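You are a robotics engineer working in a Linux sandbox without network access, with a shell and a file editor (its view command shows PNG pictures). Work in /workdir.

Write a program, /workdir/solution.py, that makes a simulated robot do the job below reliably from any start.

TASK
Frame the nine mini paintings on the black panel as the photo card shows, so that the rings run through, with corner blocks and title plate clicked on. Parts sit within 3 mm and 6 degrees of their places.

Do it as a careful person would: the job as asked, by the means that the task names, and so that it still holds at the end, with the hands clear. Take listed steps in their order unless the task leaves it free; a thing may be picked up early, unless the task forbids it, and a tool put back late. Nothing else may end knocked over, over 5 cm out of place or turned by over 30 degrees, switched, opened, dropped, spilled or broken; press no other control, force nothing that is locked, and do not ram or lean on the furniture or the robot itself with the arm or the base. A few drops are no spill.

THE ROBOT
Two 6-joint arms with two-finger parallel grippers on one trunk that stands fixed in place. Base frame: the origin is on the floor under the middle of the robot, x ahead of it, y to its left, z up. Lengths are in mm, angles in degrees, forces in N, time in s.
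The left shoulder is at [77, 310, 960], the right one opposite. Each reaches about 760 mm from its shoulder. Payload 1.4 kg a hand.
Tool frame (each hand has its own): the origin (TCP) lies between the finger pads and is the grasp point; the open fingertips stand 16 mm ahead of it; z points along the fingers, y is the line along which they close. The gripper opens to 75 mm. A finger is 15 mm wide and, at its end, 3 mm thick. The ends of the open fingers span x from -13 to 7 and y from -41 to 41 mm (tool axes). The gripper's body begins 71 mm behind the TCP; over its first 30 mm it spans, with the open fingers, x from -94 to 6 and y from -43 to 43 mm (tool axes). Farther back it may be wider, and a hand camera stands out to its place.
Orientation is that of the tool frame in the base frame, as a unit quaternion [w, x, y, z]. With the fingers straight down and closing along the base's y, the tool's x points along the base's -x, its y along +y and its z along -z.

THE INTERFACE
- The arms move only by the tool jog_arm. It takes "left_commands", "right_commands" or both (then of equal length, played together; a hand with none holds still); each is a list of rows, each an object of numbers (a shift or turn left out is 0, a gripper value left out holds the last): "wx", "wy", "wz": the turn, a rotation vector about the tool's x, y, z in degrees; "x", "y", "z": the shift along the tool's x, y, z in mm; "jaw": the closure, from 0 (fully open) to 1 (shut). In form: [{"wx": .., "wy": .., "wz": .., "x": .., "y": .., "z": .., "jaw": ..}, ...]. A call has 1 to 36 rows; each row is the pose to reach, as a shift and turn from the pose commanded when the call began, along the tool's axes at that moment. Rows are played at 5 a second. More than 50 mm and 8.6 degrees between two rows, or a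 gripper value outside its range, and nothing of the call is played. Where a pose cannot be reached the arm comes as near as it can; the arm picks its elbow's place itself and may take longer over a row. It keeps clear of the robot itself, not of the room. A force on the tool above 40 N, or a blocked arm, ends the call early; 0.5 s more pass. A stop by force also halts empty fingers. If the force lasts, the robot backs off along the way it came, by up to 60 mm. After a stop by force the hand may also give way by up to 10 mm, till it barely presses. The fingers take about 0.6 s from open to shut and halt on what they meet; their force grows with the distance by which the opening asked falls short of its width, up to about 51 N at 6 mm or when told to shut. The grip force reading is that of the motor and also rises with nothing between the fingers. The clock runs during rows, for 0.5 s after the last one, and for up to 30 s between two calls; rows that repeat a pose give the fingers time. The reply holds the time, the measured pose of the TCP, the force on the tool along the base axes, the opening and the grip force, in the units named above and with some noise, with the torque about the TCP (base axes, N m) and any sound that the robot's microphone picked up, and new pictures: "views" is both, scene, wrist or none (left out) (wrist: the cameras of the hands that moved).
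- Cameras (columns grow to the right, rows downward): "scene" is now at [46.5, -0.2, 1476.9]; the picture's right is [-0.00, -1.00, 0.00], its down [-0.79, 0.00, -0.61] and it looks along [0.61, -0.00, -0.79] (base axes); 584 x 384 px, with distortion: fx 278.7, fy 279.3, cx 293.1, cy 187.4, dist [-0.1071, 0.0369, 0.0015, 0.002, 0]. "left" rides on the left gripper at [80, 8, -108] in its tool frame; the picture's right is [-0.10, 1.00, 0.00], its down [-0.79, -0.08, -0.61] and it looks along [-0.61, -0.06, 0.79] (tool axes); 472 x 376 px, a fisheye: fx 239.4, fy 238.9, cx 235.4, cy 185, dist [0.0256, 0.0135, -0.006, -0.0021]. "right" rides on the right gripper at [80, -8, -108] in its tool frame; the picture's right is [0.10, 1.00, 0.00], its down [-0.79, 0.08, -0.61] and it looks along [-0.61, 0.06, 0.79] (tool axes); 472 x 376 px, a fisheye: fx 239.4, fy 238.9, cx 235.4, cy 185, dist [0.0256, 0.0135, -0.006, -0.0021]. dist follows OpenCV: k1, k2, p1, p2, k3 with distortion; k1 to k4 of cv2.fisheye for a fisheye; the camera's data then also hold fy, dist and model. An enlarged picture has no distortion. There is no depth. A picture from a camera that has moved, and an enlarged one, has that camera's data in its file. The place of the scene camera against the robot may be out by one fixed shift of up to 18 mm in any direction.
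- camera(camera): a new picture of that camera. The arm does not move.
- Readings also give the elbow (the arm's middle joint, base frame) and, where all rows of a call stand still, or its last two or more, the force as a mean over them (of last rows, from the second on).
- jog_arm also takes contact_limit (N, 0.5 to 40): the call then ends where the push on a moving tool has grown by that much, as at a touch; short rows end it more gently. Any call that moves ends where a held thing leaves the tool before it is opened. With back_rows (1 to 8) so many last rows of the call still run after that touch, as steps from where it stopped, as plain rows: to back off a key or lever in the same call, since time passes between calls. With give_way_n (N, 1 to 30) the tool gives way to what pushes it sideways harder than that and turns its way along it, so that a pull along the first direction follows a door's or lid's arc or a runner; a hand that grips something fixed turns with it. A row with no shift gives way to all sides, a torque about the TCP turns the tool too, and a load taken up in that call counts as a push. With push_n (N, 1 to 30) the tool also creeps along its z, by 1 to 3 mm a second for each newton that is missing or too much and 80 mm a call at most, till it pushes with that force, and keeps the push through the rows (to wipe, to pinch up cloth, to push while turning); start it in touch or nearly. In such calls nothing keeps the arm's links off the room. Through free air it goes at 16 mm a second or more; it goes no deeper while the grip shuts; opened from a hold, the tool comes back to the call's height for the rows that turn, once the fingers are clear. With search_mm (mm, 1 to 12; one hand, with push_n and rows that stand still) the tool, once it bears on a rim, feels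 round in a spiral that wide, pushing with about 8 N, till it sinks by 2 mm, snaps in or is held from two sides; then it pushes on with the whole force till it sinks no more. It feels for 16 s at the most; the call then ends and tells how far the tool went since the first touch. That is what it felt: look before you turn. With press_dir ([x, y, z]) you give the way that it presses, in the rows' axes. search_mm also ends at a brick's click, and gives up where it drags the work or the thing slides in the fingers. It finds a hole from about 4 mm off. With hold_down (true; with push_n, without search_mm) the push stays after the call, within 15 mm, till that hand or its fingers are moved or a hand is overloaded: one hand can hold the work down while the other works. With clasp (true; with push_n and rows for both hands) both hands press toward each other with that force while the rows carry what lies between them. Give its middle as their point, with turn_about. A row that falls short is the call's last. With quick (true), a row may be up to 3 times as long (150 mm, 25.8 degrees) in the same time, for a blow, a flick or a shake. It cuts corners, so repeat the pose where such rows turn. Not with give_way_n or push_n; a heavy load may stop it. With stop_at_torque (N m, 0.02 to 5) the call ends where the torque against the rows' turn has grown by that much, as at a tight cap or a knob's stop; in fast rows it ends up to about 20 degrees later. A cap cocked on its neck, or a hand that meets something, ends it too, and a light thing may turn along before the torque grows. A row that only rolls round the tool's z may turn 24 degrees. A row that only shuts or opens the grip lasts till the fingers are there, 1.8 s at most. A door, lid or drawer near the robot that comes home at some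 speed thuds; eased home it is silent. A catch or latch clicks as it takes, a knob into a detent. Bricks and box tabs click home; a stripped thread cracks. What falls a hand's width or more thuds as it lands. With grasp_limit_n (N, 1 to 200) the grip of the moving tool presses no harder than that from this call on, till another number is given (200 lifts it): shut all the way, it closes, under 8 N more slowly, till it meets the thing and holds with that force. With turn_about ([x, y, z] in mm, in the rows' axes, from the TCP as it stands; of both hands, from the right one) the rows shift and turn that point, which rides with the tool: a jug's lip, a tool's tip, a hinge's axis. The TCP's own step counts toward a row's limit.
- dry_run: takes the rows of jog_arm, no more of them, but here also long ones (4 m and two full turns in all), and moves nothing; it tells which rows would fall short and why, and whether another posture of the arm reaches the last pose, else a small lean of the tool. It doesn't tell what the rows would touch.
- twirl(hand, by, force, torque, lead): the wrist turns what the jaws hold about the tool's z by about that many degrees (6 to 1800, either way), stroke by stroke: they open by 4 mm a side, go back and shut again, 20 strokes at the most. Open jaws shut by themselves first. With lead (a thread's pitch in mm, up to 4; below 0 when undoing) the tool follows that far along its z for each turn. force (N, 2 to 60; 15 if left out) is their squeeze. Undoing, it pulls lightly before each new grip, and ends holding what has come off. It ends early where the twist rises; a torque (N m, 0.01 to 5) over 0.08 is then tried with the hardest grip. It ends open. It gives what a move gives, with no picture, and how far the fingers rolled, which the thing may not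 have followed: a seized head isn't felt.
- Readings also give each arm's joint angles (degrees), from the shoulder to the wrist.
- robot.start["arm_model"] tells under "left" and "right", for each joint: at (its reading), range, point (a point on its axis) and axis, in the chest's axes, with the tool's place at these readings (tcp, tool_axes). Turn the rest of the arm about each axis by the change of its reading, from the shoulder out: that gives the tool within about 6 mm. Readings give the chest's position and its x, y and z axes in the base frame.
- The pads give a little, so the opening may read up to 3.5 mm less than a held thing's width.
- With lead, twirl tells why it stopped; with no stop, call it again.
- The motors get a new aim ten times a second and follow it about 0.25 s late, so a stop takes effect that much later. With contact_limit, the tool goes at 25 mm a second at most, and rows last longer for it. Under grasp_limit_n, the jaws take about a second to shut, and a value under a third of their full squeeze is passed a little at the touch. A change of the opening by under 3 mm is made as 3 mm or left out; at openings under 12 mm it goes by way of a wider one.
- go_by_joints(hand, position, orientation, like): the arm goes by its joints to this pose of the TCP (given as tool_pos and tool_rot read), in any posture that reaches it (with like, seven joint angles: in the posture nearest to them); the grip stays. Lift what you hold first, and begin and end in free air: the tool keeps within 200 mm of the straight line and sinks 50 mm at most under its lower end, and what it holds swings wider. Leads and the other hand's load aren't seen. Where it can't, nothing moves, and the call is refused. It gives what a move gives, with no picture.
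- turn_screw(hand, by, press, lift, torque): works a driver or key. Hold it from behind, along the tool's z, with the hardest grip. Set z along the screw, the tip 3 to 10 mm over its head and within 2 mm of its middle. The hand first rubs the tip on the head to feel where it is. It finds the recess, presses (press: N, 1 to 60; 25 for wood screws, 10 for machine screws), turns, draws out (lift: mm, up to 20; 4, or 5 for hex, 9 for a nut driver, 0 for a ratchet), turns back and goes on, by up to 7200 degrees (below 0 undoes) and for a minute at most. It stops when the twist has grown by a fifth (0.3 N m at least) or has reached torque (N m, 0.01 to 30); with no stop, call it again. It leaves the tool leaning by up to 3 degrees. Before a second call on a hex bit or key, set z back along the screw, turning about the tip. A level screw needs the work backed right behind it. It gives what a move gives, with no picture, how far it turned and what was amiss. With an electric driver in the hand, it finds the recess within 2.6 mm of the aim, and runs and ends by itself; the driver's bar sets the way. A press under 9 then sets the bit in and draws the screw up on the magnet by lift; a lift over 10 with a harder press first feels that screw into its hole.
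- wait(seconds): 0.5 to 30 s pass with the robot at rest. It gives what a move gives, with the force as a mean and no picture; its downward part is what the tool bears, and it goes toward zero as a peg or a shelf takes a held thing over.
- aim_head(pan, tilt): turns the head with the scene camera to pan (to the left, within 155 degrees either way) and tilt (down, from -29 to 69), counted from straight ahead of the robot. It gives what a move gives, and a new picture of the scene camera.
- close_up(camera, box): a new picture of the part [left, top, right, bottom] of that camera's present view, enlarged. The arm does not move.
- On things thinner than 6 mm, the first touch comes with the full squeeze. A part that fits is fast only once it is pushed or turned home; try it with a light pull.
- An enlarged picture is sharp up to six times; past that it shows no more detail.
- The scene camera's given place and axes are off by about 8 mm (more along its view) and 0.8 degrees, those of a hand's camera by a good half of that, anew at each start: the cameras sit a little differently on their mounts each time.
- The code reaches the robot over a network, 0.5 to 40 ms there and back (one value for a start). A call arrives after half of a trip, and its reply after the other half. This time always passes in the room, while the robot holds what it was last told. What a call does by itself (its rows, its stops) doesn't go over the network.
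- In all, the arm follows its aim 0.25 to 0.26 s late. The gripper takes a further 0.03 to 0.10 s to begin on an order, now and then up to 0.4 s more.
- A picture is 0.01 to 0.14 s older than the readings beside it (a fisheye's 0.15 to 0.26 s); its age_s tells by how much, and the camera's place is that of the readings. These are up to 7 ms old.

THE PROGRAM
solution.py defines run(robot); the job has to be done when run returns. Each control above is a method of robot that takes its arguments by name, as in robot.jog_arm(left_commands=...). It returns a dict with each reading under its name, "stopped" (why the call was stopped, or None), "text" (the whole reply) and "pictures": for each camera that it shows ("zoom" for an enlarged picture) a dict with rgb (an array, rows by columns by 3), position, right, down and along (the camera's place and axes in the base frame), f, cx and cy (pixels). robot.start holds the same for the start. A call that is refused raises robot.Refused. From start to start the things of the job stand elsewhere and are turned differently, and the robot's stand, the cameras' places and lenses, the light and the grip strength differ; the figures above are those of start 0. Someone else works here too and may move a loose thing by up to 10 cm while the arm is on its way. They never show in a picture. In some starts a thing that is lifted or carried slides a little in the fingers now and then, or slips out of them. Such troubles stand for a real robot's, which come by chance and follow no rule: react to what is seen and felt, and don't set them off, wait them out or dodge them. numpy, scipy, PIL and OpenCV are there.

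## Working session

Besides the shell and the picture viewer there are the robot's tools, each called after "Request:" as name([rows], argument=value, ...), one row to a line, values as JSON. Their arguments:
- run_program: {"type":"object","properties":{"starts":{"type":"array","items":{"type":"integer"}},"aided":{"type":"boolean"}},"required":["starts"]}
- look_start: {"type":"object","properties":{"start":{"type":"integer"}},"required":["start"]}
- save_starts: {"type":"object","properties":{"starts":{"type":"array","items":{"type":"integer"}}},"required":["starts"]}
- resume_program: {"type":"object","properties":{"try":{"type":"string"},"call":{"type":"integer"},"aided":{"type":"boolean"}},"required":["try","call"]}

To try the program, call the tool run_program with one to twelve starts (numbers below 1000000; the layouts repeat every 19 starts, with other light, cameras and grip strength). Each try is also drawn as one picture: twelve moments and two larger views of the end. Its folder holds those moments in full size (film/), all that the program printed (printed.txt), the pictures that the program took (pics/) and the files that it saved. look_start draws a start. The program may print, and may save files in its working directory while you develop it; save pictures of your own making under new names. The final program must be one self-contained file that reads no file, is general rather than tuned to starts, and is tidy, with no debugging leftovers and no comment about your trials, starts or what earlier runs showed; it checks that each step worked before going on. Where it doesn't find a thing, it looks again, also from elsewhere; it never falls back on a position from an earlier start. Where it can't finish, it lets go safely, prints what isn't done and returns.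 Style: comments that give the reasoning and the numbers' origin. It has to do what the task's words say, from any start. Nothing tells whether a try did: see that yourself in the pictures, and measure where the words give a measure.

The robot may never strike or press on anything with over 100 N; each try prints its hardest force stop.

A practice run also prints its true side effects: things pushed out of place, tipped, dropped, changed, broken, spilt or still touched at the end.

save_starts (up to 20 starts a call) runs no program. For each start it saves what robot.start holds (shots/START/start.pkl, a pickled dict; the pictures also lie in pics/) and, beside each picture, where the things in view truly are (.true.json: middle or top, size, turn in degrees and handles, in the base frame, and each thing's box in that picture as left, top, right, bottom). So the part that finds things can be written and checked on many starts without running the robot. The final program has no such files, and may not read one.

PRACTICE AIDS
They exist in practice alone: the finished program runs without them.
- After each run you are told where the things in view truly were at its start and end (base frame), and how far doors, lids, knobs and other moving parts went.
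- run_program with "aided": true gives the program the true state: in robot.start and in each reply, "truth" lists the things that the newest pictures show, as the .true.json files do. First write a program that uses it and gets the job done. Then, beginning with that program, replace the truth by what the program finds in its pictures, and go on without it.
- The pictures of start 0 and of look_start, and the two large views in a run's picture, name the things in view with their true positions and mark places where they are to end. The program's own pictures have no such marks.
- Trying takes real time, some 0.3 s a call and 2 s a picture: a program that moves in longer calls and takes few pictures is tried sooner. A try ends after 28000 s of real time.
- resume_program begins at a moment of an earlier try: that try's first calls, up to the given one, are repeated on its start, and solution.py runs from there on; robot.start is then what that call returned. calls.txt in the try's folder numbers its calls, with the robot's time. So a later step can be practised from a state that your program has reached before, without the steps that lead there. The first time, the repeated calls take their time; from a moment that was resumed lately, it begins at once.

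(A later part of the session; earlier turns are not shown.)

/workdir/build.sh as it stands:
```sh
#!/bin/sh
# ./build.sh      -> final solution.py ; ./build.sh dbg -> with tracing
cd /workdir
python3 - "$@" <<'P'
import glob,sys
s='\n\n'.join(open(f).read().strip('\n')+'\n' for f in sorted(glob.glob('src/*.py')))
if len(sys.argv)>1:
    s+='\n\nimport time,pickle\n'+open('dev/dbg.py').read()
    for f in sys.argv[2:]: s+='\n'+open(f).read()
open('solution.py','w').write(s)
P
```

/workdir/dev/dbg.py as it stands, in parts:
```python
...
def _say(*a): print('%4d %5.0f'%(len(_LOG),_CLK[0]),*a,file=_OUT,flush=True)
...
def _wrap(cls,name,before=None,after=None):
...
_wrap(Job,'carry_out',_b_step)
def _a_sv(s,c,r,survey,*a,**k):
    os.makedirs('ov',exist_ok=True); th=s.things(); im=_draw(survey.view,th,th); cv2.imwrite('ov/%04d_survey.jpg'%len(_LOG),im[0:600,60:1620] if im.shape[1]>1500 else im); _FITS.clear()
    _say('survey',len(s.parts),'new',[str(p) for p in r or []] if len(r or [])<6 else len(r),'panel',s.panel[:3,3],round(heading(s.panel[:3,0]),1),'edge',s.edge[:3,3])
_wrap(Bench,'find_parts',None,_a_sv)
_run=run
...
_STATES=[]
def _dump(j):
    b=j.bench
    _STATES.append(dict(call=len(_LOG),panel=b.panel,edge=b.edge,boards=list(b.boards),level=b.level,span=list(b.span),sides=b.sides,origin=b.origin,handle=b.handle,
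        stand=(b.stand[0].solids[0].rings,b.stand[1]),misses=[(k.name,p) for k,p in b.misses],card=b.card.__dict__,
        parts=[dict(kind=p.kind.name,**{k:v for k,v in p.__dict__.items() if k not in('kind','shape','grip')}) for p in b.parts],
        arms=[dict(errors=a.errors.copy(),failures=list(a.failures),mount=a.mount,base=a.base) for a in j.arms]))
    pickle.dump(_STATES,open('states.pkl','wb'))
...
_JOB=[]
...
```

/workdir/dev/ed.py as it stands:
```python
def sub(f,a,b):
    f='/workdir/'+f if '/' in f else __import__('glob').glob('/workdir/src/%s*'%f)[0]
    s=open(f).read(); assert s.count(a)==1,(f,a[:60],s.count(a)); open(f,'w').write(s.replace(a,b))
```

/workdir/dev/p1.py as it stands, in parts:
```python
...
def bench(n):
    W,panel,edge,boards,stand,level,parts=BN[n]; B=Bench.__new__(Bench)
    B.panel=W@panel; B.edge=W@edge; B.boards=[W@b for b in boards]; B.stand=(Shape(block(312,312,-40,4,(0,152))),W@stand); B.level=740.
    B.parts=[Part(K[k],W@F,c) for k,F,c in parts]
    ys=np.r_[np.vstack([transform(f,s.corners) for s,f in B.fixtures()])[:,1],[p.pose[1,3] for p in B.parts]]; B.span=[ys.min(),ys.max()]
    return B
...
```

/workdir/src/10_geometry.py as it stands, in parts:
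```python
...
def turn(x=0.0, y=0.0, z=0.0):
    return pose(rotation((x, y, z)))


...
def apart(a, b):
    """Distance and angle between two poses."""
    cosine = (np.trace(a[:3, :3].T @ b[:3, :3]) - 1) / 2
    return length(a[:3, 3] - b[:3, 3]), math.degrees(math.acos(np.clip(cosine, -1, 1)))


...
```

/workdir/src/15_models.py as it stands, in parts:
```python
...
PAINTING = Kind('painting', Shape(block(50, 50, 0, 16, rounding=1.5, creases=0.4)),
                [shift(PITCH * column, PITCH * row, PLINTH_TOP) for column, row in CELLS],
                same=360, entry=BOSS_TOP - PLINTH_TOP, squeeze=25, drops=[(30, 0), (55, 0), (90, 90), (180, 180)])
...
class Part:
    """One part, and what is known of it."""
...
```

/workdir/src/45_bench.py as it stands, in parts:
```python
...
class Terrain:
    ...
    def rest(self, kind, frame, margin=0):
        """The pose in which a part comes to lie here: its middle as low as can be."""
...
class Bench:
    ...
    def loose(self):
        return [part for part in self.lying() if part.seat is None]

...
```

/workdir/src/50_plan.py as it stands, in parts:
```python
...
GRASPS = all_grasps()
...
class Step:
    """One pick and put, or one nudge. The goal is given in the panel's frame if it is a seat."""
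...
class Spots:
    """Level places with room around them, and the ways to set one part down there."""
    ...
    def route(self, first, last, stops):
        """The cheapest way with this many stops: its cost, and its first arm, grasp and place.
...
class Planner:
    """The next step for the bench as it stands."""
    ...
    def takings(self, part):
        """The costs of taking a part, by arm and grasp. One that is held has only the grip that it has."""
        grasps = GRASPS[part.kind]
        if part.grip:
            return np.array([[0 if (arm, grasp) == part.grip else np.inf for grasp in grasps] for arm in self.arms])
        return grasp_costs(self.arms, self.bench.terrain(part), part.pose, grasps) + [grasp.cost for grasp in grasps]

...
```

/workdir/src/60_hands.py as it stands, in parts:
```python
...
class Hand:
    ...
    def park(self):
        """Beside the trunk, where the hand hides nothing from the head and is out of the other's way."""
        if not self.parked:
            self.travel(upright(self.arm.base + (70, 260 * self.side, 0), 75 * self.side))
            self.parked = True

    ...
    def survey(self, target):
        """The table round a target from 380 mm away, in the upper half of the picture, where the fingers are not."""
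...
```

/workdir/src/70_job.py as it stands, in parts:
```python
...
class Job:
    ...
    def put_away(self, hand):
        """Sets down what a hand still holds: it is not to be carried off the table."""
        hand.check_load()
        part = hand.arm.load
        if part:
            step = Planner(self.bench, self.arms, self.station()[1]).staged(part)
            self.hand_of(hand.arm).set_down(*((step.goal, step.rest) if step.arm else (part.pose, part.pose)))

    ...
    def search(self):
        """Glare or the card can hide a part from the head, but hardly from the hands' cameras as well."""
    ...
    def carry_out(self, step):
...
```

```bash
cd /workdir/dev && cat > x_tumble.py <<'P'
class Stop_(Exception): pass
_adv0=Job.advance
_rng=np.random.default_rng(int(time.time()*1000)%100000)
def _tumble(s,p,drops):
    old,up=p.kind.drops,Part.is_upright
    p.kind.drops=[(turn(x=a),turn(x=b)) for a,b in drops]; Part.is_upright=lambda q:False
    try:
        P=Planner(s.bench,s.arms); sp=Spots(s.arms,s.bench,p,[]); sp.risks=sp.risks+np.float32(_rng.random(len(sp.risks))*8)
        cost,arm,g,place=sp.route(P.takings(p),None,1)
    finally: p.kind.drops,Part.is_upright=old,up
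    if place is None: return False
    s.carry_out(Step(cost,p,s.arms[arm],GRASPS[p.kind][g],sp.held[place],rest=sp.rest[place])); return apart(p.pose,sp.rest[place])[0]<1
_DONE=[]
def _adv(s):
    if not all(h.ready for h in s.hands): return _adv0(s)
    if _DONE: return _after(s)
    P=Planner(s.bench,s.arms); ps=sorted([p for p in s.bench.loose() if p.kind is PAINTING],key=lambda p:P.takings(p).min())
    for p in ps:
        if len(_DONE)==5: break
        try:
            if _tumble(s,p,[(90,90)]):
                _DONE.append(p)
                if len(_DONE) in(2,4): _tumble(s,p,[(145,180),(125,180)])
        except Trouble as t: s.put_away(s.active)
    s.park()
    pickle.dump([p.pose for p in _DONE],open('tumbled.pkl','wb'))
    for p in _DONE:
        if p in s.bench.parts: s.bench.parts.remove(p)
    _say('TUMBLED'); Planner(s.bench,s.arms); s.stale=True
    return True
def _after(s):
    s.search(); raise Stop_()
Job.advance=_adv
_run2=run
def run(robot):
    try: _run2(robot)
    except Stop_: print('stopped test')
P
python3 - <<'P'
from ed import sub
sub('dev/dbg.py',"""def _a_sv(s,c,r,survey,*a,**k):
""","""_SURVEYS=[]
def _b_sv(s,survey,*a,**k):
    v=survey.view; _dump(_JOB[-1],s)
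    pickle.dump(dict(pic=dict(v.picture,rgb=cv2.imencode('.png',v.picture['rgb'])[1]),camera=v.camera,opening=_JOB[-1].active.arm.opening,screens=[(p,m) for _,p,m in v.screens],state=_STATES.pop()),open('sv_%04d.pkl'%len(_LOG),'wb'))
def _a_sv(s,c,r,survey,*a,**k):
""")
sub('dev/dbg.py',"_wrap(Bench,'find_parts',None,_a_sv)","_wrap(Bench,'find_parts',_b_sv,_a_sv)")
sub('dev/dbg.py',"""def _dump(j):
    b=j.bench
""","""def _dump(j,b=None):
    b=b or j.bench
""")
P
cd .. && ./build.sh dbg dev/x_tumble.py && cd dev && timeout 280 python3 replay2.py 025_start54; ls /tmp/rp_025_start54; df -h /workdir | tail -1
```

```text
025_start54 diverged 31 257
025_start54 diverged 31 257
log.pkl
ov
states.pkl
sv_0011.pkl
trace.txt
/dev/vda        252G   12G   70G  15% /
```

```bash
cd /workdir && ls && ls runs | tail -20 && cat build.sh && wc -l src/*.py && cat dev/x_tumble.py
```

```text
build.sh
dev
exp
pics
runs
shots
solution.py
src
start0
view
034_start82
034_start84
034_start86
034_start87
034_start88
034_start91
034_start92
034_start93
034_start94
035_start93
036_start31
036_start36
036_start50
036_start55
036_start88
036_start93
038_start12
038_start31
038_start50
038_start88
#!/bin/sh
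# ./build.sh      -> final solution.py ; ./build.sh dbg -> with tracing
cd /workdir
python3 - "$@" <<'P'
import glob,sys
s='\n\n'.join(open(f).read().strip('\n')+'\n' for f in sorted(glob.glob('src/*.py')))
if len(sys.argv)>1:
    s+='\n\nimport time,pickle\n'+open('dev/dbg.py').read()
    for f in sys.argv[2:]: s+='\n'+open(f).read()
open('solution.py','w').write(s)
P
   260 src/10_geometry.py
   162 src/15_models.py
   245 src/20_vision.py
   286 src/30_arm.py
    91 src/40_card.py
   519 src/45_bench.py
   353 src/50_plan.py
    56 src/55_head.py
   486 src/60_hands.py
   215 src/70_job.py
  2673 total
class Stop_(Exception): pass
_adv0=Job.advance
_rng=np.random.default_rng(int(time.time()*1000)%100000)
def _tumble(s,p,drops):
    old,up=p.kind.drops,Part.is_upright
    p.kind.drops=[(turn(x=a),turn(x=b)) for a,b in drops]; Part.is_upright=lambda q:False
    try:
        P=Planner(s.bench,s.arms); sp=Spots(s.arms,s.bench,p,[]); sp.risks=sp.risks+np.float32(_rng.random(len(sp.risks))*8)
        cost,arm,g,place=sp.route(P.takings(p),None,1)
    finally: p.kind.drops,Part.is_upright=old,up
    if place is None: return False
    s.carry_out(Step(cost,p,s.arms[arm],GRASPS[p.kind][g],sp.held[place],rest=sp.rest[place])); return apart(p.pose,sp.rest[place])[0]<1
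_DONE=[]
def _adv(s):
    if not all(h.ready for h in s.hands): return _adv0(s)
    if _DONE: return _after(s)
    P=Planner(s.bench,s.arms); ps=sorted([p for p in s.bench.loose() if p.kind is PAINTING],key=lambda p:P.takings(p).min())
    for p in ps:
        if len(_DONE)==5: break
        try:
            if _tumble(s,p,[(90,90)]):
                _DONE.append(p)
                if len(_DONE) in(2,4): _tumble(s,p,[(145,180),(125,180)])
        except Trouble as t: s.put_away(s.active)
    s.park()
    pickle.dump([p.pose for p in _DONE],open('tumbled.pkl','wb'))
    for p in _DONE:
        if p in s.bench.parts: s.bench.parts.remove(p)
    _say('TUMBLED'); Planner(s.bench,s.arms); s.stale=True
    return True
def _after(s):
    s.search(); raise Stop_()
Job.advance=_adv
_run2=run
def run(robot):
    try: _run2(robot)
    except Stop_: print('stopped test')
```

```bash
cd /workdir && cat src/10_geometry.py src/15_models.py
```

```text
import contextlib
import functools
import itertools
import math

import cv2
import numpy as np
from scipy.optimize import linear_sum_assignment, linprog
from scipy.spatial.transform import Rotation

# ----------------------------------------------------------------------------
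# Rigid motions. Poses are 4 x 4 matrices, lengths mm, angles degrees.
# ----------------------------------------------------------------------------

X_AXIS, Y_AXIS, Z_AXIS = np.eye(3)


def pose(rotation=None, position=(0, 0, 0)):
    result = np.eye(4)
    if rotation is not None:
        result[:3, :3] = rotation
    result[:3, 3] = position
    return result


def inverse(frame):
    back = frame[:3, :3].T
    return pose(back, -back @ frame[:3, 3])


def rotation(vector):
    return cv2.Rodrigues(np.radians(np.asarray(vector, float)))[0]


def rotation_vector(matrix):
    return np.degrees(Rotation.from_matrix(matrix[:3, :3]).as_rotvec())


def shift(x=0.0, y=0.0, z=0.0):
    return pose(None, (x, y, z))


def turn(x=0.0, y=0.0, z=0.0):
    return pose(rotation((x, y, z)))


def turn_about(vector, pivot):
    matrix = rotation(vector)
    return pose(matrix, pivot - matrix @ pivot)


def transform(frame, points):
    """Points in a frame's axes as points outside it; a stack of frames gives a stack of results."""
    if frame.ndim > 2:
        return points @ np.swapaxes(frame[..., :3, :3], -1, -2) + frame[..., None, :3, 3]
    return np.asarray(points, float) @ frame[:3, :3].T + frame[:3, 3]


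def length(vector):
    return float(np.linalg.norm(vector))


def unit(vectors):
    return vectors / np.maximum(np.linalg.norm(vectors, axis=-1, keepdims=True), 1e-9)


def angle_between(a, b):
    return math.degrees(math.acos(np.clip(unit(a) @ unit(b), -1, 1)))


def turn_onto(a, b):
    """Rotation vector of the shortest turn from direction a to direction b."""
    return unit(np.cross(a, b)) * angle_between(a, b)


def apart(a, b):
    """Distance and angle between two poses."""
    cosine = (np.trace(a[:3, :3].T @ b[:3, :3]) - 1) / 2
    return length(a[:3, 3] - b[:3, 3]), math.degrees(math.acos(np.clip(cosine, -1, 1)))


def blend(a, b, share):
    vector = rotation_vector(a[:3, :3].T @ b[:3, :3])
    return pose(a[:3, :3] @ rotation(share * vector), a[:3, 3] + share * (b[:3, 3] - a[:3, 3]))


def heading(direction):
    return math.degrees(math.atan2(direction[1], direction[0]))


# ----------------------------------------------------------------------------
# Shapes: unions of convex solids. One model serves to find a thing's edges in
# a picture, to tell what hides what, and to keep the hands clear of things.
# ----------------------------------------------------------------------------

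def rectangle(x, y, z, centre=(0, 0)):
    return np.array([[centre[0] + sx * x / 2, centre[1] + sy * y / 2, z]
                     for sx, sy in ((-1, -1), (1, -1), (1, 1), (-1, 1))])


def circle(diameter, z, centre=(0, 0), corners=12):
    angles = np.arange(corners) * 2 * np.pi / corners
    # The polygon is drawn to the circle's area, so that it is not seen smaller.
    radius = diameter / 2 / math.sqrt(np.sinc(2 / corners))
    return np.column_stack([centre[0] + radius * np.cos(angles),
                            centre[1] + radius * np.sin(angles), np.full(corners, z)])


class Solid:
    """A convex solid through a stack of like polygons, grown by `rounding`.

    `weight` and `creases` tell how much its outline and its inner edges count in
    a fit; `seams` names the polygons where it only joins another solid.
    """

    def __init__(self, rings, rounding=0.0, creases=0.5, weight=1.0, seams=()):
        self.rings, self.seams, self.corners = rings, seams, np.vstack(rings)
        self.rounding, self.creases, self.weight = rounding, creases, weight
        n, top = len(rings[0]), len(rings) - 1
        faces = [list(range(n)), list(range(top * n, top * n + n))]
        faces += [[k * n + i, k * n + (i + 1) % n, (k + 1) * n + (i + 1) % n, (k + 1) * n + i]
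                  for k in range(top) for i in range(n)]
        self.middle = self.corners.mean(axis=0)
        self.radius = np.linalg.norm(self.corners - self.middle, axis=1).max() + rounding
        planes, sides = [], {}
        for index, face in enumerate(faces):
            points = self.corners[face]
            normal = unit(np.cross(points, np.roll(points, -1, axis=0)).sum(axis=0))
            if normal @ (points[0] - self.middle) < 0:
                normal = -normal
            planes.append([*normal, (points @ normal).max() + rounding])
            for a, b in zip(face, face[1:] + face[:1]):
                sides.setdefault((min(a, b), max(a, b)), []).append(index)
        self.planes = np.array(planes)
        self.edges = np.array([[*ends, *both] for ends, both in sides.items()
                               if ends[0] // n != ends[1] // n or ends[0] // n not in seams])
        self.centres = np.array([self.corners[face].mean(axis=0) for face in faces])

    def breadths(self):
        """How far the two faces at each edge reach from it."""
        starts, ends = self.corners[self.edges[:, 0]], self.corners[self.edges[:, 1]]
        offsets = self.centres[self.edges[:, 2:]] - starts[:, None]
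        return 2 * np.linalg.norm(np.cross(offsets, unit(ends - starts)[:, None]), axis=2)

    def distance(self, points):
        """Lower bound of the distance to the solid; below zero inside it."""
        return (points @ self.planes[:, :3].T - self.planes[:, 3]).max(axis=1)

    def crossed(self, eye, points, margin):
        """Which lines of sight from the eye to the points run through the solid."""
        ahead = (points - eye) @ self.planes[:, :3].T
        room = self.planes[:, 3] + margin - self.planes[:, :3] @ eye
        share = room / np.where(np.abs(ahead) < 1e-9, 1e-9, ahead)
        enter = np.where(ahead <= -1e-9, share, 0).max(axis=1)
        leave = np.where(ahead > -1e-9, share, 1).min(axis=1)
        return enter < leave

    def moved(self, frame, weight):
        return Solid([transform(frame, ring) for ring in self.rings], self.rounding, self.creases, weight, self.seams)

    def hull(self):
        """Corners of the solid with its rounding."""
        return self.corners + self.rounding * np.sign(self.corners - self.middle)


def block(x, y, bottom, top, centre=(0, 0), rounding=0.0, **style):
    x, y = x - 2 * rounding, y - 2 * rounding
    return Solid([rectangle(x, y, bottom + rounding, centre), rectangle(x, y, top - rounding, centre)],
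                 rounding, **style)


class Shape:
    """Solids that belong together.

    `lengthwise` is the weight of the edges along x: lowered, a long thing's ends still
    count. The edges of a `yellow` thing count only where yellow ends; those of a `plain`
    one show no better than creases where its own colour is behind them.
    """

    def __init__(self, *solids, lengthwise=1.0, yellow=False, plain=False):
        self.solids, self.yellow, self.plain = solids, yellow, plain
        self.corners = np.vstack([s.hull() for s in solids])
        self.middles = np.array([s.middle for s in solids])
        self.radii = np.array([s.radius for s in solids])
        self.ends = np.vstack([s.corners[s.edges[:, :2]] for s in solids])
        self.sides = np.vstack([s.planes[s.edges[:, 2:]] for s in solids])
        self.breadths = np.vstack([s.breadths() for s in solids])
        self.owners = np.repeat(np.arange(len(solids)), [len(s.edges) for s in solids])
        self.style = np.array([[s.rounding, s.creases, s.weight] for s in solids])[self.owners]
        self.style[np.abs(unit(self.ends[:, 1] - self.ends[:, 0])[:, 0]) > 0.9, 2] *= lengthwise

    def distance(self, points, beyond=30.0):
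        """Distance of each point to the shape, cut off at `beyond`."""
        result = np.full(len(points), beyond)
        low, high = points.min(axis=0), points.max(axis=0)
        gaps = np.linalg.norm(self.middles - np.clip(self.middles, low, high), axis=1) - self.radii
        for index in np.flatnonzero(gaps < beyond):
            result = np.minimum(result, self.solids[index].distance(points))
        return result

    def hides(self, eye, points, margin, owners=None):
        """Which points the shape hides from the eye. No solid hides the points that it owns."""
        result = np.zeros(len(points), bool)
        rays, offsets = unit(points - eye), self.middles - eye
        miss = (offsets ** 2).sum(axis=1) - np.maximum(rays @ offsets.T, 0) ** 2
        near = miss < (self.radii + 2 * abs(margin)) ** 2
        if owners is not None:
            near[np.arange(len(points)), owners] = False
        for index in np.flatnonzero(near.any(axis=0)):
            some = np.flatnonzero(near[:, index])
            result[some] |= self.solids[index].crossed(eye, points[some], margin)
        return result

    def skin(self, spacing):
        """Points along all edges."""
        points = []
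        for solid in self.solids:
            for a, b in solid.hull()[solid.edges[:, :2]]:
                points.append(np.linspace(a, b, math.ceil(length(b - a) / spacing) + 1))
        return np.unique(np.vstack(points).round(3), axis=0)

    def edges_seen(self, eye, spacing):
        """Points on the edges that face the eye, `spacing` radians apart.

        Gives the points, the edges' directions, their weights, whether they
        belong to a solid's outline, and the direction out of that solid.
        """
        middles = self.ends.mean(axis=1)
        sight = unit(eye - middles)
        facing = np.einsum('ijk,ik->ij', self.sides[:, :, :3], sight)
        outline = (facing > 0).sum(axis=1) == 1
        # A crease is only told from the outline while both of its faces are some way from
        # edge-on or look a few pixels wide, and only shows where they meet at a good angle.
        ranges = np.linalg.norm(eye - middles, axis=1)
        wide = (facing > 0.12) | (facing * self.breadths > 0.5 * spacing * ranges[:, None])
        bend = (self.sides[:, 0, :3] * self.sides[:, 1, :3]).sum(axis=1)
        crease = wide.all(axis=1) & (bend < 0.9) & (self.style[:, 1] > 0)
        keep = np.flatnonzero((outline | crease) & (self.style[:, 2] > 0))
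        spans = self.ends[keep, 1] - self.ends[keep, 0]
        seen = np.linalg.norm(np.cross(spans, sight[keep]), axis=1) / ranges[keep]
        counts = np.clip(np.round(seen / spacing), seen > spacing / 5, 80).astype(int)
        which = np.repeat(np.arange(len(keep)), counts)
        shares = (np.arange(len(which)) - np.repeat(np.cumsum(counts) - counts, counts) + 0.5) / counts[which]
        edge = keep[which]
        points = self.ends[edge, 0] + shares[:, None] * spans[which]
        along = unit(spans[which])
        between = unit(self.sides[edge, :, :3].sum(axis=1))
        across = unit(np.cross(along, eye - points))
        across *= np.sign((across * between).sum(axis=1, keepdims=True) + 1e-9)
        rim = outline[edge]
        points += self.style[edge, :1] * np.where(rim[:, None], across, between)
        if self.plain:
            rim = rim & ~self.hides(eye, points + 0.3 * across + 100 * unit(points - eye), 0.0, self.owners[edge])
        weights = self.style[edge, 2] * np.where(rim, 1, self.style[edge, 1])
        free = np.ones(len(points), bool)
        if len(self.solids) > 1:
            free = ~self.hides(eye, points + 0.3 * across + 0.6 * unit(eye - points), 0.0, self.owners[edge])
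        return points[free], along[free], weights[free], rim[free], across[free]


# ----------------------------------------------------------------------------
# The kit's dimensions, measured on close-ups. A part's origin is the middle of
# its underside; the panel's is on its face under the middle pad, with x to the
# right and y to the top of the picture as the card shows it.
# ----------------------------------------------------------------------------

PANEL_THICKNESS = 11.6
BOARD_THICKNESS = 9.0
PITCH = 64.0            # between the pads
PLINTH_TOP = 7.5        # a painting rests here
BOSS_TOP = 16.4
FRAME_LINE = 111.0      # from the middle to the rails and corner blocks
RAIL_PEGS = 60.0
PEG_TOP = 11.6
PLATE_LINE = -145.0
PLATE_PEGS = 25.0
PLATE_PEG_TOP = 7.0
CELLS = [(column, row) for row in (1, 0, -1) for column in (-1, 0, 1)]


def peg(centre, diameter, top):
    return Solid([circle(diameter, 0, centre), circle(diameter, top - 1.2, centre),
                  circle(diameter - 2.4, top, centre)], creases=0)


def panel_shape():
    solids = [block(256, 288, -PANEL_THICKNESS, 0, (0, -16), rounding=0.8)]
    for cell in CELLS:
        centre = np.array(cell) * PITCH
        solids.append(block(41.4, 41.4, 0, PLINTH_TOP, centre))
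        solids.append(Solid([rectangle(32.8, 32.8, PLINTH_TOP, centre), rectangle(32.8, 32.8, 14, centre),
                             rectangle(29, 29, BOSS_TOP, centre)], creases=0.3))
    for a, b in itertools.product((-1, 1), repeat=2):
        for x, y in ((FRAME_LINE, FRAME_LINE), (RAIL_PEGS, FRAME_LINE), (FRAME_LINE, RAIL_PEGS)):
            solids.append(peg((a * x, b * y), 7.5, PEG_TOP))
    solids += [peg((a * PLATE_PEGS, PLATE_LINE), 5.5, PLATE_PEG_TOP) for a in (-1, 1)]
    return Shape(*solids)


PANEL = panel_shape()
BOARD = Shape(block(260, 300, 0, BOARD_THICKNESS))


class Kind:
    """A kind of part.

    `same` is the turn about its upright axis after which it fits its seat again;
    `entry` how high the boss or peg stands over that seat. `lyings` are the other
    ways in which it can lie; `drops` the ways to let go of it and how it then lies.
    """

    def __init__(self, name, shape, seats, same, entry, squeeze, clicks=False, lyings=(), drops=()):
        self.name, self.shape, self.seats, self.same = name, shape, seats, same
        self.entry, self.squeeze, self.clicks = entry, squeeze, clicks
        self.size = np.ptp(shape.corners, axis=0)
        self.middle = np.array([0, 0, self.size[2] / 2])
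        self.flip = turn_about((0, 180, 0), self.middle)
        self.skin = shape.skin(4.0)
        self.lyings = [turn(x=angle) for angle in (0, *lyings)]
        self.drops = [(turn(x=held), turn(x=rest)) for held, rest in ((0, 0), *drops)]


# A painting falls on its back from a lean of under atan(50 / 16) = 72 degrees.
PAINTING = Kind('painting', Shape(block(50, 50, 0, 16, rounding=1.5, creases=0.4)),
                [shift(PITCH * column, PITCH * row, PLINTH_TOP) for column, row in CELLS],
                same=360, entry=BOSS_TOP - PLINTH_TOP, squeeze=25, drops=[(30, 0), (55, 0), (90, 90), (180, 180)])
# A rail, 20 wide and 26 high, falls back on its foot from a lean of under atan(20 / 26) = 38 degrees.
RAIL = Kind('rail', Shape(block(195, 20, 0, 26, rounding=0.8), lengthwise=0.3),
            [turn(z=90 * k) @ shift(y=FRAME_LINE) for k in range(4)],
            same=180, entry=PEG_TOP, squeeze=40, lyings=[90], drops=[(29, 0), (90, 90), (130, 90)])
# On its side a corner block rests on the edges of its cap and of its stem, 8 degrees off level.
CORNER = Kind('corner block', Shape(block(26, 26, 0, 27, seams=(1,)),
                                    block(34, 34, 26.5, 35, rounding=2.0, creases=0.2), plain=True),
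              [turn(z=90 * k) @ shift(FRAME_LINE, FRAME_LINE) for k in range(4)],
              same=90, entry=PEG_TOP, squeeze=30, clicks=True, lyings=[82, 180], drops=[(82, 82)])
# The title plate is a slab of brass on a dark base. Its label and its gleams make edges 2 mm
# inside its outline, so only that outline counts. The outermost 0.3 mm of its round rim look dark.
PLATE = Kind('title plate',
             Shape(block(80, 22, 0, 7.5, weight=0), block(79.4, 21.4, 7.5, 11.8, rounding=0.4, creases=0),
                   lengthwise=0.6, yellow=True),
             [shift(y=PLATE_LINE)], same=360, entry=PLATE_PEG_TOP, squeeze=30, clicks=True)
KINDS = (PAINTING, PLATE, CORNER, RAIL)

HOLES = Shape(*(Solid([circle(9, z, (x, 0)) for z in (-0.1, 0.1)], creases=0) for x in (-RAIL_PEGS, RAIL_PEGS)))
# The points of a part that have to meet the pegs or the boss.
ENTRIES = {PAINTING: rectangle(33, 33, 0), RAIL: np.outer((-RAIL_PEGS, RAIL_PEGS), X_AXIS),
           CORNER: rectangle(20, 20, 0), PLATE: np.outer((-PLATE_PEGS, PLATE_PEGS), X_AXIS)}


class Part:
    """One part, and what is known of it."""

    def __init__(self, kind, frame, cell=None):
        self.kind, self.shape, self.pose = kind, kind.shape, frame
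        self.cell = cell        # a painting's place on the card
        self.grip = None        # the arm and the grasp, while it is held
        self.seat = None        # the seat that it is on
        self.home = False       # a hand's camera has seen it sit right there
        self.clicked = False
        self.presses = 0        # how often it has been pressed for a click
        self.looks = 0          # how often a hand has looked at it on its seat
        self.unseen = False     # only a hand's camera has been able to find it

    def middle(self):
        return transform(self.pose, self.kind.middle)

    def is_upright(self):
        return self.pose[2, 2] > 0.85

    def __str__(self):
        return self.kind.name if self.cell is None else f'{self.kind.name} {self.cell + 1}'


# ----------------------------------------------------------------------------
# The gripper in its tool frame, from its data sheet and from pictures of it.
# ----------------------------------------------------------------------------

FULL_OPENING = 75.0
FINGER_TIP = 16.0
FINGER_FRONT = 5.5      # the fingers' straight edge, which faces the camera
# Sections of a finger: z, its back edge in x, its thickness.
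FINGER = [(-66, -100, 34), (-44, -54, 21), (-28, -37, 14.1), (-12.2, -28, 7.5), (FINGER_TIP, -7.5, 2.9)]


def slab(x0, x1, y0, y1, z):
    return rectangle(x1 - x0, abs(y1 - y0), z, ((x0 + x1) / 2, (y0 + y1) / 2))


def finger_solids(opening):
    solids = []
    for side in (-1, 1):
        rings = [slab(back, FINGER_FRONT, side * opening / 2, side * (opening / 2 + thick), z)
                 for z, back, thick in FINGER]
        solids += [Solid(rings[0:2], weight=0), Solid(rings[1:3], weight=0),
                   Solid(rings[2:4], creases=0, seams=(0, 1)), Solid(rings[3:5], creases=0, seams=(0,))]
    return solids


def gripper_shape(opening):
    """The fingers and the carriage behind them: what a hand's camera sees of it."""
    return Shape(*finger_solids(opening), block(114, max(opening + 76, 100), -104, -66, (-45, 0), weight=0))


def gripper_points(opening):
    """Points on the gripper, its camera and the wrist, dense at the fingertips."""
    heights, backs, thicks = np.array(FINGER).T
    points = []
    for z in (16, 12, 8, 3, -3, -10, -18, -28, -40, -53, -66):
        back, thick = np.interp(z, heights, backs), np.interp(z, heights, thicks) + 1
        for x in np.linspace(back, FINGER_FRONT + 1, 4 if z > 0 else 6):
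            points += [(x, side * (opening / 2 + y), z) for side in (-1, 1) for y in (0, thick)]
    half = max(opening / 2 + 38, 46)
    points += itertools.product(np.linspace(-102, 10, 6), np.linspace(-half, half, 7), (-68, -100))
    for z, radius in ((-135, 32), (-170, 34), (-205, 45), (-245, 45)):
        points += list(circle(2 * radius, z, (-44.5, 0), 8))
    # The camera is a 28 mm cube behind its lens, leaning by 38 degrees, on a stalk.
    cube = np.array(list(itertools.product((-14, 0, 14), (-22, 0, 22), (-14, 14))))
    points += list(transform(shift(90, 0, -122) @ turn(y=-38), cube))
    points += [(x, 0, -122) for x in (10, 35, 60)]
    return np.array(points, float)
```

```bash
cd /workdir && cat src/20_vision.py src/40_card.py
```

```text
# ----------------------------------------------------------------------------
# Pictures, and fitting a shape's edges to them.
# ----------------------------------------------------------------------------

def given_pose(picture):
    """The camera pose that comes with a picture."""
    u, _, vt = np.linalg.svd(np.array([picture['right'], picture['down'], picture['along']]).T)
    return pose(u @ vt, picture['position'])


def sample(image, pixels):
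    flat = pixels.reshape(-1, 2).astype(np.float32)
    rows = -(-len(flat) // 1024)
    padded = np.zeros((rows * 1024, 2), np.float32)
    padded[:len(flat)] = flat
    values = cv2.remap(image, padded.reshape(rows, 1024, 2), None, cv2.INTER_LINEAR,
                       borderMode=cv2.BORDER_REPLICATE)
    return values.reshape(rows * 1024, -1)[:len(flat)].reshape(*pixels.shape[:-1], -1)


class View:
    """A picture, its lens, the camera's pose, and the robot's own parts in it."""

    def __init__(self, picture, camera, screens=()):
        self.image = picture['rgb'].astype(np.float32)
        self.height, self.width = self.image.shape[:2]
        self.f = picture['f']
        self.focal = np.array([picture['f'], picture.get('fy', picture['f'])])
        self.centre = np.array([picture['cx'], picture['cy']])
        self.lens, self.dist = picture.get('model'), picture.get('dist')
        self.camera = camera
        self.screens = list(screens)  # (shape, pose in the camera's frame, margin)
        self.slopes = {}
        self.heed = np.ones((self.height, self.width), np.float32)

    def project(self, points):
        local = transform(inverse(self.camera), points)
        flat = local[..., :2] / np.maximum(local[..., 2:], 1e-3)
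        square = np.minimum((flat ** 2).sum(axis=-1, keepdims=True), 1e6)
        if self.lens == 'fisheye':
            radius = np.sqrt(square) + 1e-9
            angle = np.minimum(np.arctan(radius), 1.35)
            flat = flat / radius * angle * np.polyval([*self.dist[3::-1], 1], angle ** 2)
        elif self.lens:
            flat = flat * (1 + self.dist[0] * square + self.dist[1] * square ** 2)
        return flat * self.focal + self.centre

    def rays(self, pixels):
        """Lines of sight through pixels of a picture without distortion."""
        flat = (np.asarray(pixels, float) - self.centre) / self.focal
        return np.concatenate([flat, np.ones_like(flat[..., :1])], axis=-1) @ self.camera[:3, :3].T

    def on_level(self, pixels, z):
        rays, eye = self.rays(pixels), self.camera[:3, 3]
        return eye + rays * (z - eye[2]) / np.minimum(rays[..., 2:], -1e-3)

    def inside(self, pixels, border=3):
        result = ((pixels >= border) & (pixels <= (self.width - 1 - border, self.height - 1 - border))).all(axis=-1)
        if self.lens == 'fisheye':  # its corners are dark beyond about one radian
            result &= np.linalg.norm((pixels - self.centre) / self.focal, axis=-1) < 1.0
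        return result

    def hidden(self, points, others=()):
        """Which points lie behind the robot's parts or the (shape, pose) pairs in `others`."""
        eye = self.camera[:3, 3]
        screens = [(s, self.camera @ p, m) for s, p, m in self.screens] + [(s, p, 0.0) for s, p in others]
        result = np.zeros(len(points), bool)
        if len(points):
            # Stopping short keeps a point from being hidden by what it rests on.
            short = points + 1.5 * unit(eye - points)
            for shape, frame, margin in screens:
                back = inverse(frame)
                result |= shape.hides(transform(back, eye), transform(back, short), margin)
        return result

    def outline(self, shape, frame):
        """The pixels that a shape covers."""
        mask = np.zeros((self.height, self.width), np.uint8)
        for solid in shape.solids:
            corners = np.clip(self.project(transform(frame, solid.hull())), -3000, 3000)
            cv2.fillConvexPoly(mask, cv2.convexHull(np.round(corners * 8).astype(np.int32)), 1, shift=3)
        return mask > 0

    def explain(self, things):
        """Marks the edges of known things. They count little toward anything else."""
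        self.heed[:] = 1
        for shape, frame in things:
            edges = Edges(self, shape, frame, [thing for thing in things if thing[1] is not frame], spacing=3.0)
            for (x, y) in np.round(edges.pixels).astype(int):
                self.heed[y - 1:y + 2, x - 1:x + 2] = 0.15

    def flat(self, frame, width, height, step):
        """The colours of a rectangle about a frame's origin, with its y upward."""
        x, y = (np.arange(step / 2 - side / 2, side / 2, step) for side in (width, height))
        points = transform(frame, np.dstack([*np.meshgrid(x, -y), np.zeros((len(y), len(x)))]))
        pixels = self.project(points)
        blur = np.clip(0.4 * length(pixels[0, 1] - pixels[0, 0]), 0.3, 10)
        return sample(cv2.GaussianBlur(self.image, (0, 0), blur), pixels)

    def slope(self, blur):
        """Colour gradients, scaled so that a step of one grey level gives one."""
        if blur not in self.slopes:
            smooth = cv2.GaussianBlur(self.image, (0, 0), blur)
            scale = math.sqrt(2 * np.pi * (blur ** 2 + 1)) / 8
            self.slopes[blur] = [cv2.Sobel(smooth, -1, dx, 1 - dx, scale=scale) for dx in (1, 0)]
        return self.slopes[blur]


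class Edges:
    """The points on a shape's edges that one view should show."""

    def __init__(self, view, shape, frame, others, spacing=6.0, border=3):
        eye = transform(inverse(frame), view.camera[:3, 3])
        points, along, weights, rim, out = shape.edges_seen(eye, spacing / view.f)
        world = transform(frame, points)
        keep = view.inside(view.project(world), border)
        keep &= (world - view.camera[:3, 3]) @ view.camera[:3, 2] > 10
        keep[keep] = ~view.hidden(world[keep], others)
        self.view, self.points, self.rim, self.weights = view, world[keep], rim[keep], weights[keep]
        self.yellow, self.pixels = shape.yellow, view.project(self.points)
        self.tangents = unit(view.project(self.points + 0.1 * along[keep] @ frame[:3, :3].T) - self.pixels)
        self.normals = self.tangents[:, ::-1] * (1, -1)
        outward = view.project(self.points + 0.1 * out[keep] @ frame[:3, :3].T) - self.pixels
        self.normals *= np.sign((self.normals * outward).sum(axis=1, keepdims=True) + 1e-12)

    def across(self, offsets):
        return self.pixels[:, None] + offsets[None, :, None] * self.normals[:, None]

    def colours(self, offsets):
        line = self.across(offsets)
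        return sample(self.view.image, np.stack([line + k * self.tangents[:, None] for k in range(-2, 3)])).mean(axis=0)

    def steps(self, reach):
        """Colour steps across the edges: their offsets in pixels and their clearness, 0 to 1."""
        offsets, colours = np.arange(-reach, reach + 1), self.colours(np.arange(-reach - 2, reach + 3))
        change = np.linalg.norm(colours[:, 2:] - colours[:, :-2], axis=2)
        before, here, after = change[:, :-2], change[:, 1:-1], change[:, 2:]
        peak = (here > before) & (here >= after) & self.view.inside(self.across(offsets), 1)
        fine = 0.5 * (before - after) / np.minimum(before - 2 * here + after, -1e-6)
        # The grain gives steps of about 6 levels. Sharpening puts a weak echo two
        # pixels beside each strong step; it is no edge.
        echo = here < 0.4 * cv2.dilate(here, np.ones((1, 7), np.uint8))
        clear = here ** 2 / (here ** 2 + 14.0 ** 2)
        if self.yellow:  # hue is blurred over some 3 pixels
            clear *= ramp(tints(self.colours(offsets - 3), self.colours(offsets + 3))[1], 0.05, 0.3)
        return offsets + np.clip(fine, -0.5, 0.5), np.where(peak & ~echo, clear, 0)

    def jacobian(self, pivot):
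        """Pixels across each edge for a shift (mm) and a turn about the pivot (degrees)."""
        by_shift = np.column_stack([((self.view.project(self.points + 0.05 * axis) - self.pixels)
                                     * self.normals).sum(axis=1) / 0.05 for axis in np.eye(3)])
        return np.hstack([by_shift, np.radians(np.cross(self.points - pivot, by_shift))])


class Fit:
    """A fitted pose, the share of its edges that was found, and how sure it is."""

    def __init__(self, frame, support=0.0, count=0, covariance=None):
        self.pose, self.support, self.count = frame, support, count
        self.covariance = np.eye(6) * 1e4 if covariance is None else covariance


def refine(shape, frame, view, spread, others=(), reaches=(10, 5, 3, 3), pivot=None, prior=None):
    """Moves a shape until its edges lie on the picture's edges.

    `spread` holds how far the prior pose may be off: three shifts and three
    turns about the pivot, along the base axes.
    """
    prior = frame if prior is None else prior
    anchor = transform(inverse(prior), prior[:3, 3] if pivot is None else pivot)
    stiffness = np.diag(1 / np.asarray(spread, float) ** 2)
    result = Fit(frame)
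    for reach in reaches:
        edges, centre = Edges(view, shape, frame, others), transform(frame, anchor)
        if len(edges.points) < 8:
            return Fit(frame)
        jacobian, (offsets, clear) = edges.jacobian(centre), edges.steps(reach)
        weights = edges.weights * sample(view.heed, edges.pixels)[:, 0]
        # Up to a third of a thing's edges may fall on those of known things by chance.
        whole = max(weights.sum(), 0.7 * edges.weights.sum())
        drift = np.r_[centre - transform(prior, anchor), rotation_vector(frame[:3, :3] @ prior[:3, :3].T)]
        step, rows = np.zeros(6), np.arange(len(weights))
        for width in np.geomspace(reach / 1.5, max(0.8, reach / 5), 7):
            misses = offsets - (jacobian @ step)[:, None]
            votes = clear * np.exp(-0.5 * (misses / width) ** 2)
            best = votes.argmax(axis=1)
            # Neighbouring points err together, so each counts as 1.5 px of error.
            trust = weights * votes[rows, best] / max(1.5, width) ** 2
            normal = jacobian.T @ (jacobian * trust[:, None]) + stiffness
            step += np.linalg.solve(normal, jacobian.T @ (trust * misses[rows, best]) - stiffness @ (drift + step))
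        frame = shift(*step[:3]) @ turn_about(step[3:], centre) @ frame
        found = (clear * np.exp(-0.5 * ((offsets - (jacobian @ step)[:, None]) / 1.2) ** 2)).max(axis=1)
        result = Fit(frame, float(weights @ found / whole), len(weights), np.linalg.inv(normal))
    return result


def edge_scores(view, pixels, normals, weights, blur):
    """Mean clearness of the edges across the normals, for each row of pixels."""
    across, down = (sample(s, pixels) for s in view.slope(blur))
    nx, ny = normals[..., :1], normals[..., 1:]
    right = ((across * nx + down * ny) ** 2).sum(axis=-1)
    wrong = ((across * ny - down * nx) ** 2).sum(axis=-1)
    clear = right / (right + 3 * wrong + 25.0 ** 2) * view.inside(pixels, 1)
    return (clear * sample(view.heed, pixels)[..., 0]) @ weights / weights.sum()


def moved_scores(view, shape, frame, moves, others=(), blur=1.2):
    """How well a shape lies on edges after each of these shifts."""
    edges = Edges(view, shape, frame, others, spacing=4.0)
    if len(edges.points) < 8:
        return np.zeros(len(moves))
    some = slice(None, None, 1 + len(edges.points) // 90)
    return edge_scores(view, view.project(edges.points[some] + moves[:, None]), edges.normals[some], edges.weights[some], blur)


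def slide_guesses(shape, frame, view, others, angle, count=3, rolls=(0,), scales=(1,)):
    """Poses that lay the shape on edges when it is slid over the picture by up to `angle`."""
    edges = Edges(view, shape, frame, others, spacing=9.0, border=0)
    if len(edges.points) < 8:
        return [frame]
    some = slice(None, None, 1 + len(edges.points) // 160)
    points, normals, weights = edges.points[some], edges.normals[some], edges.weights[some]
    eye, middle = view.camera[:3, 3], points.mean(axis=0)
    ray = unit(middle - eye)
    first = unit(np.cross(ray, view.camera[:3, 1]))
    second = np.cross(ray, first)
    stride = max(angle / 10, math.degrees(2.5 / view.f))
    blur = round(min(5.0, max(1.5, 0.6 * math.radians(stride) * view.f)))
    ticks = np.arange(-math.ceil(angle / stride), math.ceil(angle / stride) + 1) * stride
    grid = np.array([(a, b) for a in ticks for b in ticks if math.hypot(a, b) <= angle + stride / 2])
    swings = Rotation.from_rotvec(np.radians(grid @ [first, second])).as_matrix()
    found = []
    for roll, scale in itertools.product(rolls, scales):
        change = shift(*(middle - eye) * (scale - 1)) @ turn_about(ray * roll, eye)
        moved = np.einsum('nij,pj->npi', swings, transform(change, points) - eye) + eye
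        scores = edge_scores(view, view.project(moved), normals, weights, blur)
        found += [(scores[i], grid[i], pose(swings[i], eye - swings[i] @ eye) @ change)
                  for i in np.argsort(-scores)[:25]]
    chosen = []
    for _, place, change in sorted(found, key=lambda item: -item[0]):
        if len(chosen) < count and all(length(place - other) > 1.5 * stride for other, _ in chosen):
            chosen.append((place, change))
    return [change @ frame for _, change in chosen]


# ----------------------------------------------------------------------------
# Colours, and the photo card.
# ----------------------------------------------------------------------------

def tints(colours, grey):
    """Redness, yellowness and lightness against a grey, as logarithms, so that shade tells little."""
    red, green, blue = np.moveaxis(np.log((np.maximum(colours, 0) + 10) / (np.asarray(grey) + 10)), -1, 0)
    return red - green, green - blue, (red + green + blue) / 3


def ramp(values, low, high):
    return np.clip((values - low) / (high - low), 0, 1)


def standardised(values):
    return unit((values - values.mean()).ravel())


class Card:
    """The photo card: a drawing of the finished panel, in the panel's own proportions."""

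    DRAWING = np.array([[-128.0, 128, 0], [128, 128, 0], [128, -160, 0], [-128, -160, 0]])
    FOOT = np.array([0, -176.0, 0])  # the white margin below the drawing is 16 wide

    def __init__(self, view, frame):
        # `frame` lays the drawing at full size on the lines of sight through it.
        self.frame, self.eye = frame, view.camera[:3, 3]
        self.cells = [self.rings(view, frame @ shift(*seat[:2, 3])) for seat in PAINTING.seats]
        self.title = self.script(view, frame @ PLATE.seats[0], 66, 12)

    @classmethod
    def find(cls, view):
        """The dark quadrilateral that has nine coloured cells with black between them, or None."""
        grey = np.log(cv2.GaussianBlur(view.image, (0, 0), 0.7).mean(axis=2) + 10)
        lens = np.array([[view.f, 0, view.centre[0]], [0, view.f, view.centre[1]], [0, 0, 1]])
        ticks = np.abs((np.arange(-94, 96, 4) + PITCH / 2) % PITCH - PITCH / 2) < 25
        pattern = standardised(np.outer(ticks, ticks).astype(float))
        best, found = 0.6, None
        for level in np.linspace(*np.percentile(grey, (1, 80)), 14):
            for contour in cv2.findContours(np.uint8(grey < level), cv2.RETR_LIST, cv2.CHAIN_APPROX_SIMPLE)[0]:
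                corners = cv2.approxPolyDP(cv2.convexHull(contour), 4, True)[:, 0].astype(float)
                if len(corners) != 4 or cv2.contourArea(contour) < (0.12 * view.f) ** 2:
                    continue
                corners = corners[np.argsort(np.arctan2(*(corners - corners.mean(axis=0)).T[::-1]))]
                _, vector, place = cv2.solvePnP(cls.DRAWING, corners, lens, None, flags=cv2.SOLVEPNP_SQPNP)
                frame = view.camera @ pose(cv2.Rodrigues(vector)[0], place[:, 0])
                likeness = pattern @ standardised(np.log(view.flat(frame, 192, 192, 4).max(axis=2) + 10))
                if likeness > best:
                    best, found = likeness, frame
        return None if found is None else cls(view, found)

    def obstacle(self, level):
        """The card and the room behind it, where its stand is. Its foot is on the table.

        It is cut into strips, so that a map of heights shows how it leans away.
        """
        foot = transform(self.frame, self.FOOT)
        scale = (self.eye[2] - level) / (self.eye[2] - foot[2])
        size = 320 * scale
        frame = pose(self.frame[:3, :3], self.eye + scale * (foot - self.eye))
        cuts = (-4, 20, 40, 60, 80, 110, 150, size + 4)
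        strips = [block(size + 12, high - low, -40, 6, (0, (low + high) / 2)) for low, high in zip(cuts, cuts[1:])]
        return Shape(*strips), frame

    @staticmethod
    def rings(view, frame):
        """The borders between a face's colours. Glare adds white, which goes with the channels' mean."""
        colours = view.flat(frame, 44, 44, 2)
        colours -= colours.mean(axis=2, keepdims=True)
        return cv2.GaussianBlur(colours, (0, 0), 0.7) - cv2.GaussianBlur(colours, (0, 0), 3)

    def likeness(self, view, frame):
        """How like a painting's face is to each cell, for each quarter turn of its frame.

        It is over 0.7 for the right one and at least 0.08 less for all others.
        """
        face = self.rings(view, frame @ shift(z=PAINTING.size[2]))
        return np.array([[standardised(cell) @ standardised(np.rot90(face, -k)) for k in range(4)]
                         for cell in self.cells])

    @staticmethod
    def script(view, frame, width, height):
        """Dark strokes of about a millimetre, without the shade of their ground."""
        grey = np.float32(np.log(view.flat(frame, width, height, 0.5).mean(axis=2) + 10))
        return cv2.GaussianBlur(grey, (0, 0), 6) - cv2.GaussianBlur(grey, (0, 0), 1)

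    def title_match(self, view, frame):
        """How like the plate's title is to the card's: about 0.8 the right way round, else 0.4."""
        face = self.script(view, frame @ shift(z=PLATE.size[2]), 76, 18)
        return max(cv2.matchTemplate(face, cv2.resize(self.title, None, fx=scale, fy=scale), cv2.TM_CCOEFF_NORMED).max()
                   for scale in (0.95, 0.98, 1.01, 1.04, 1.07))
```

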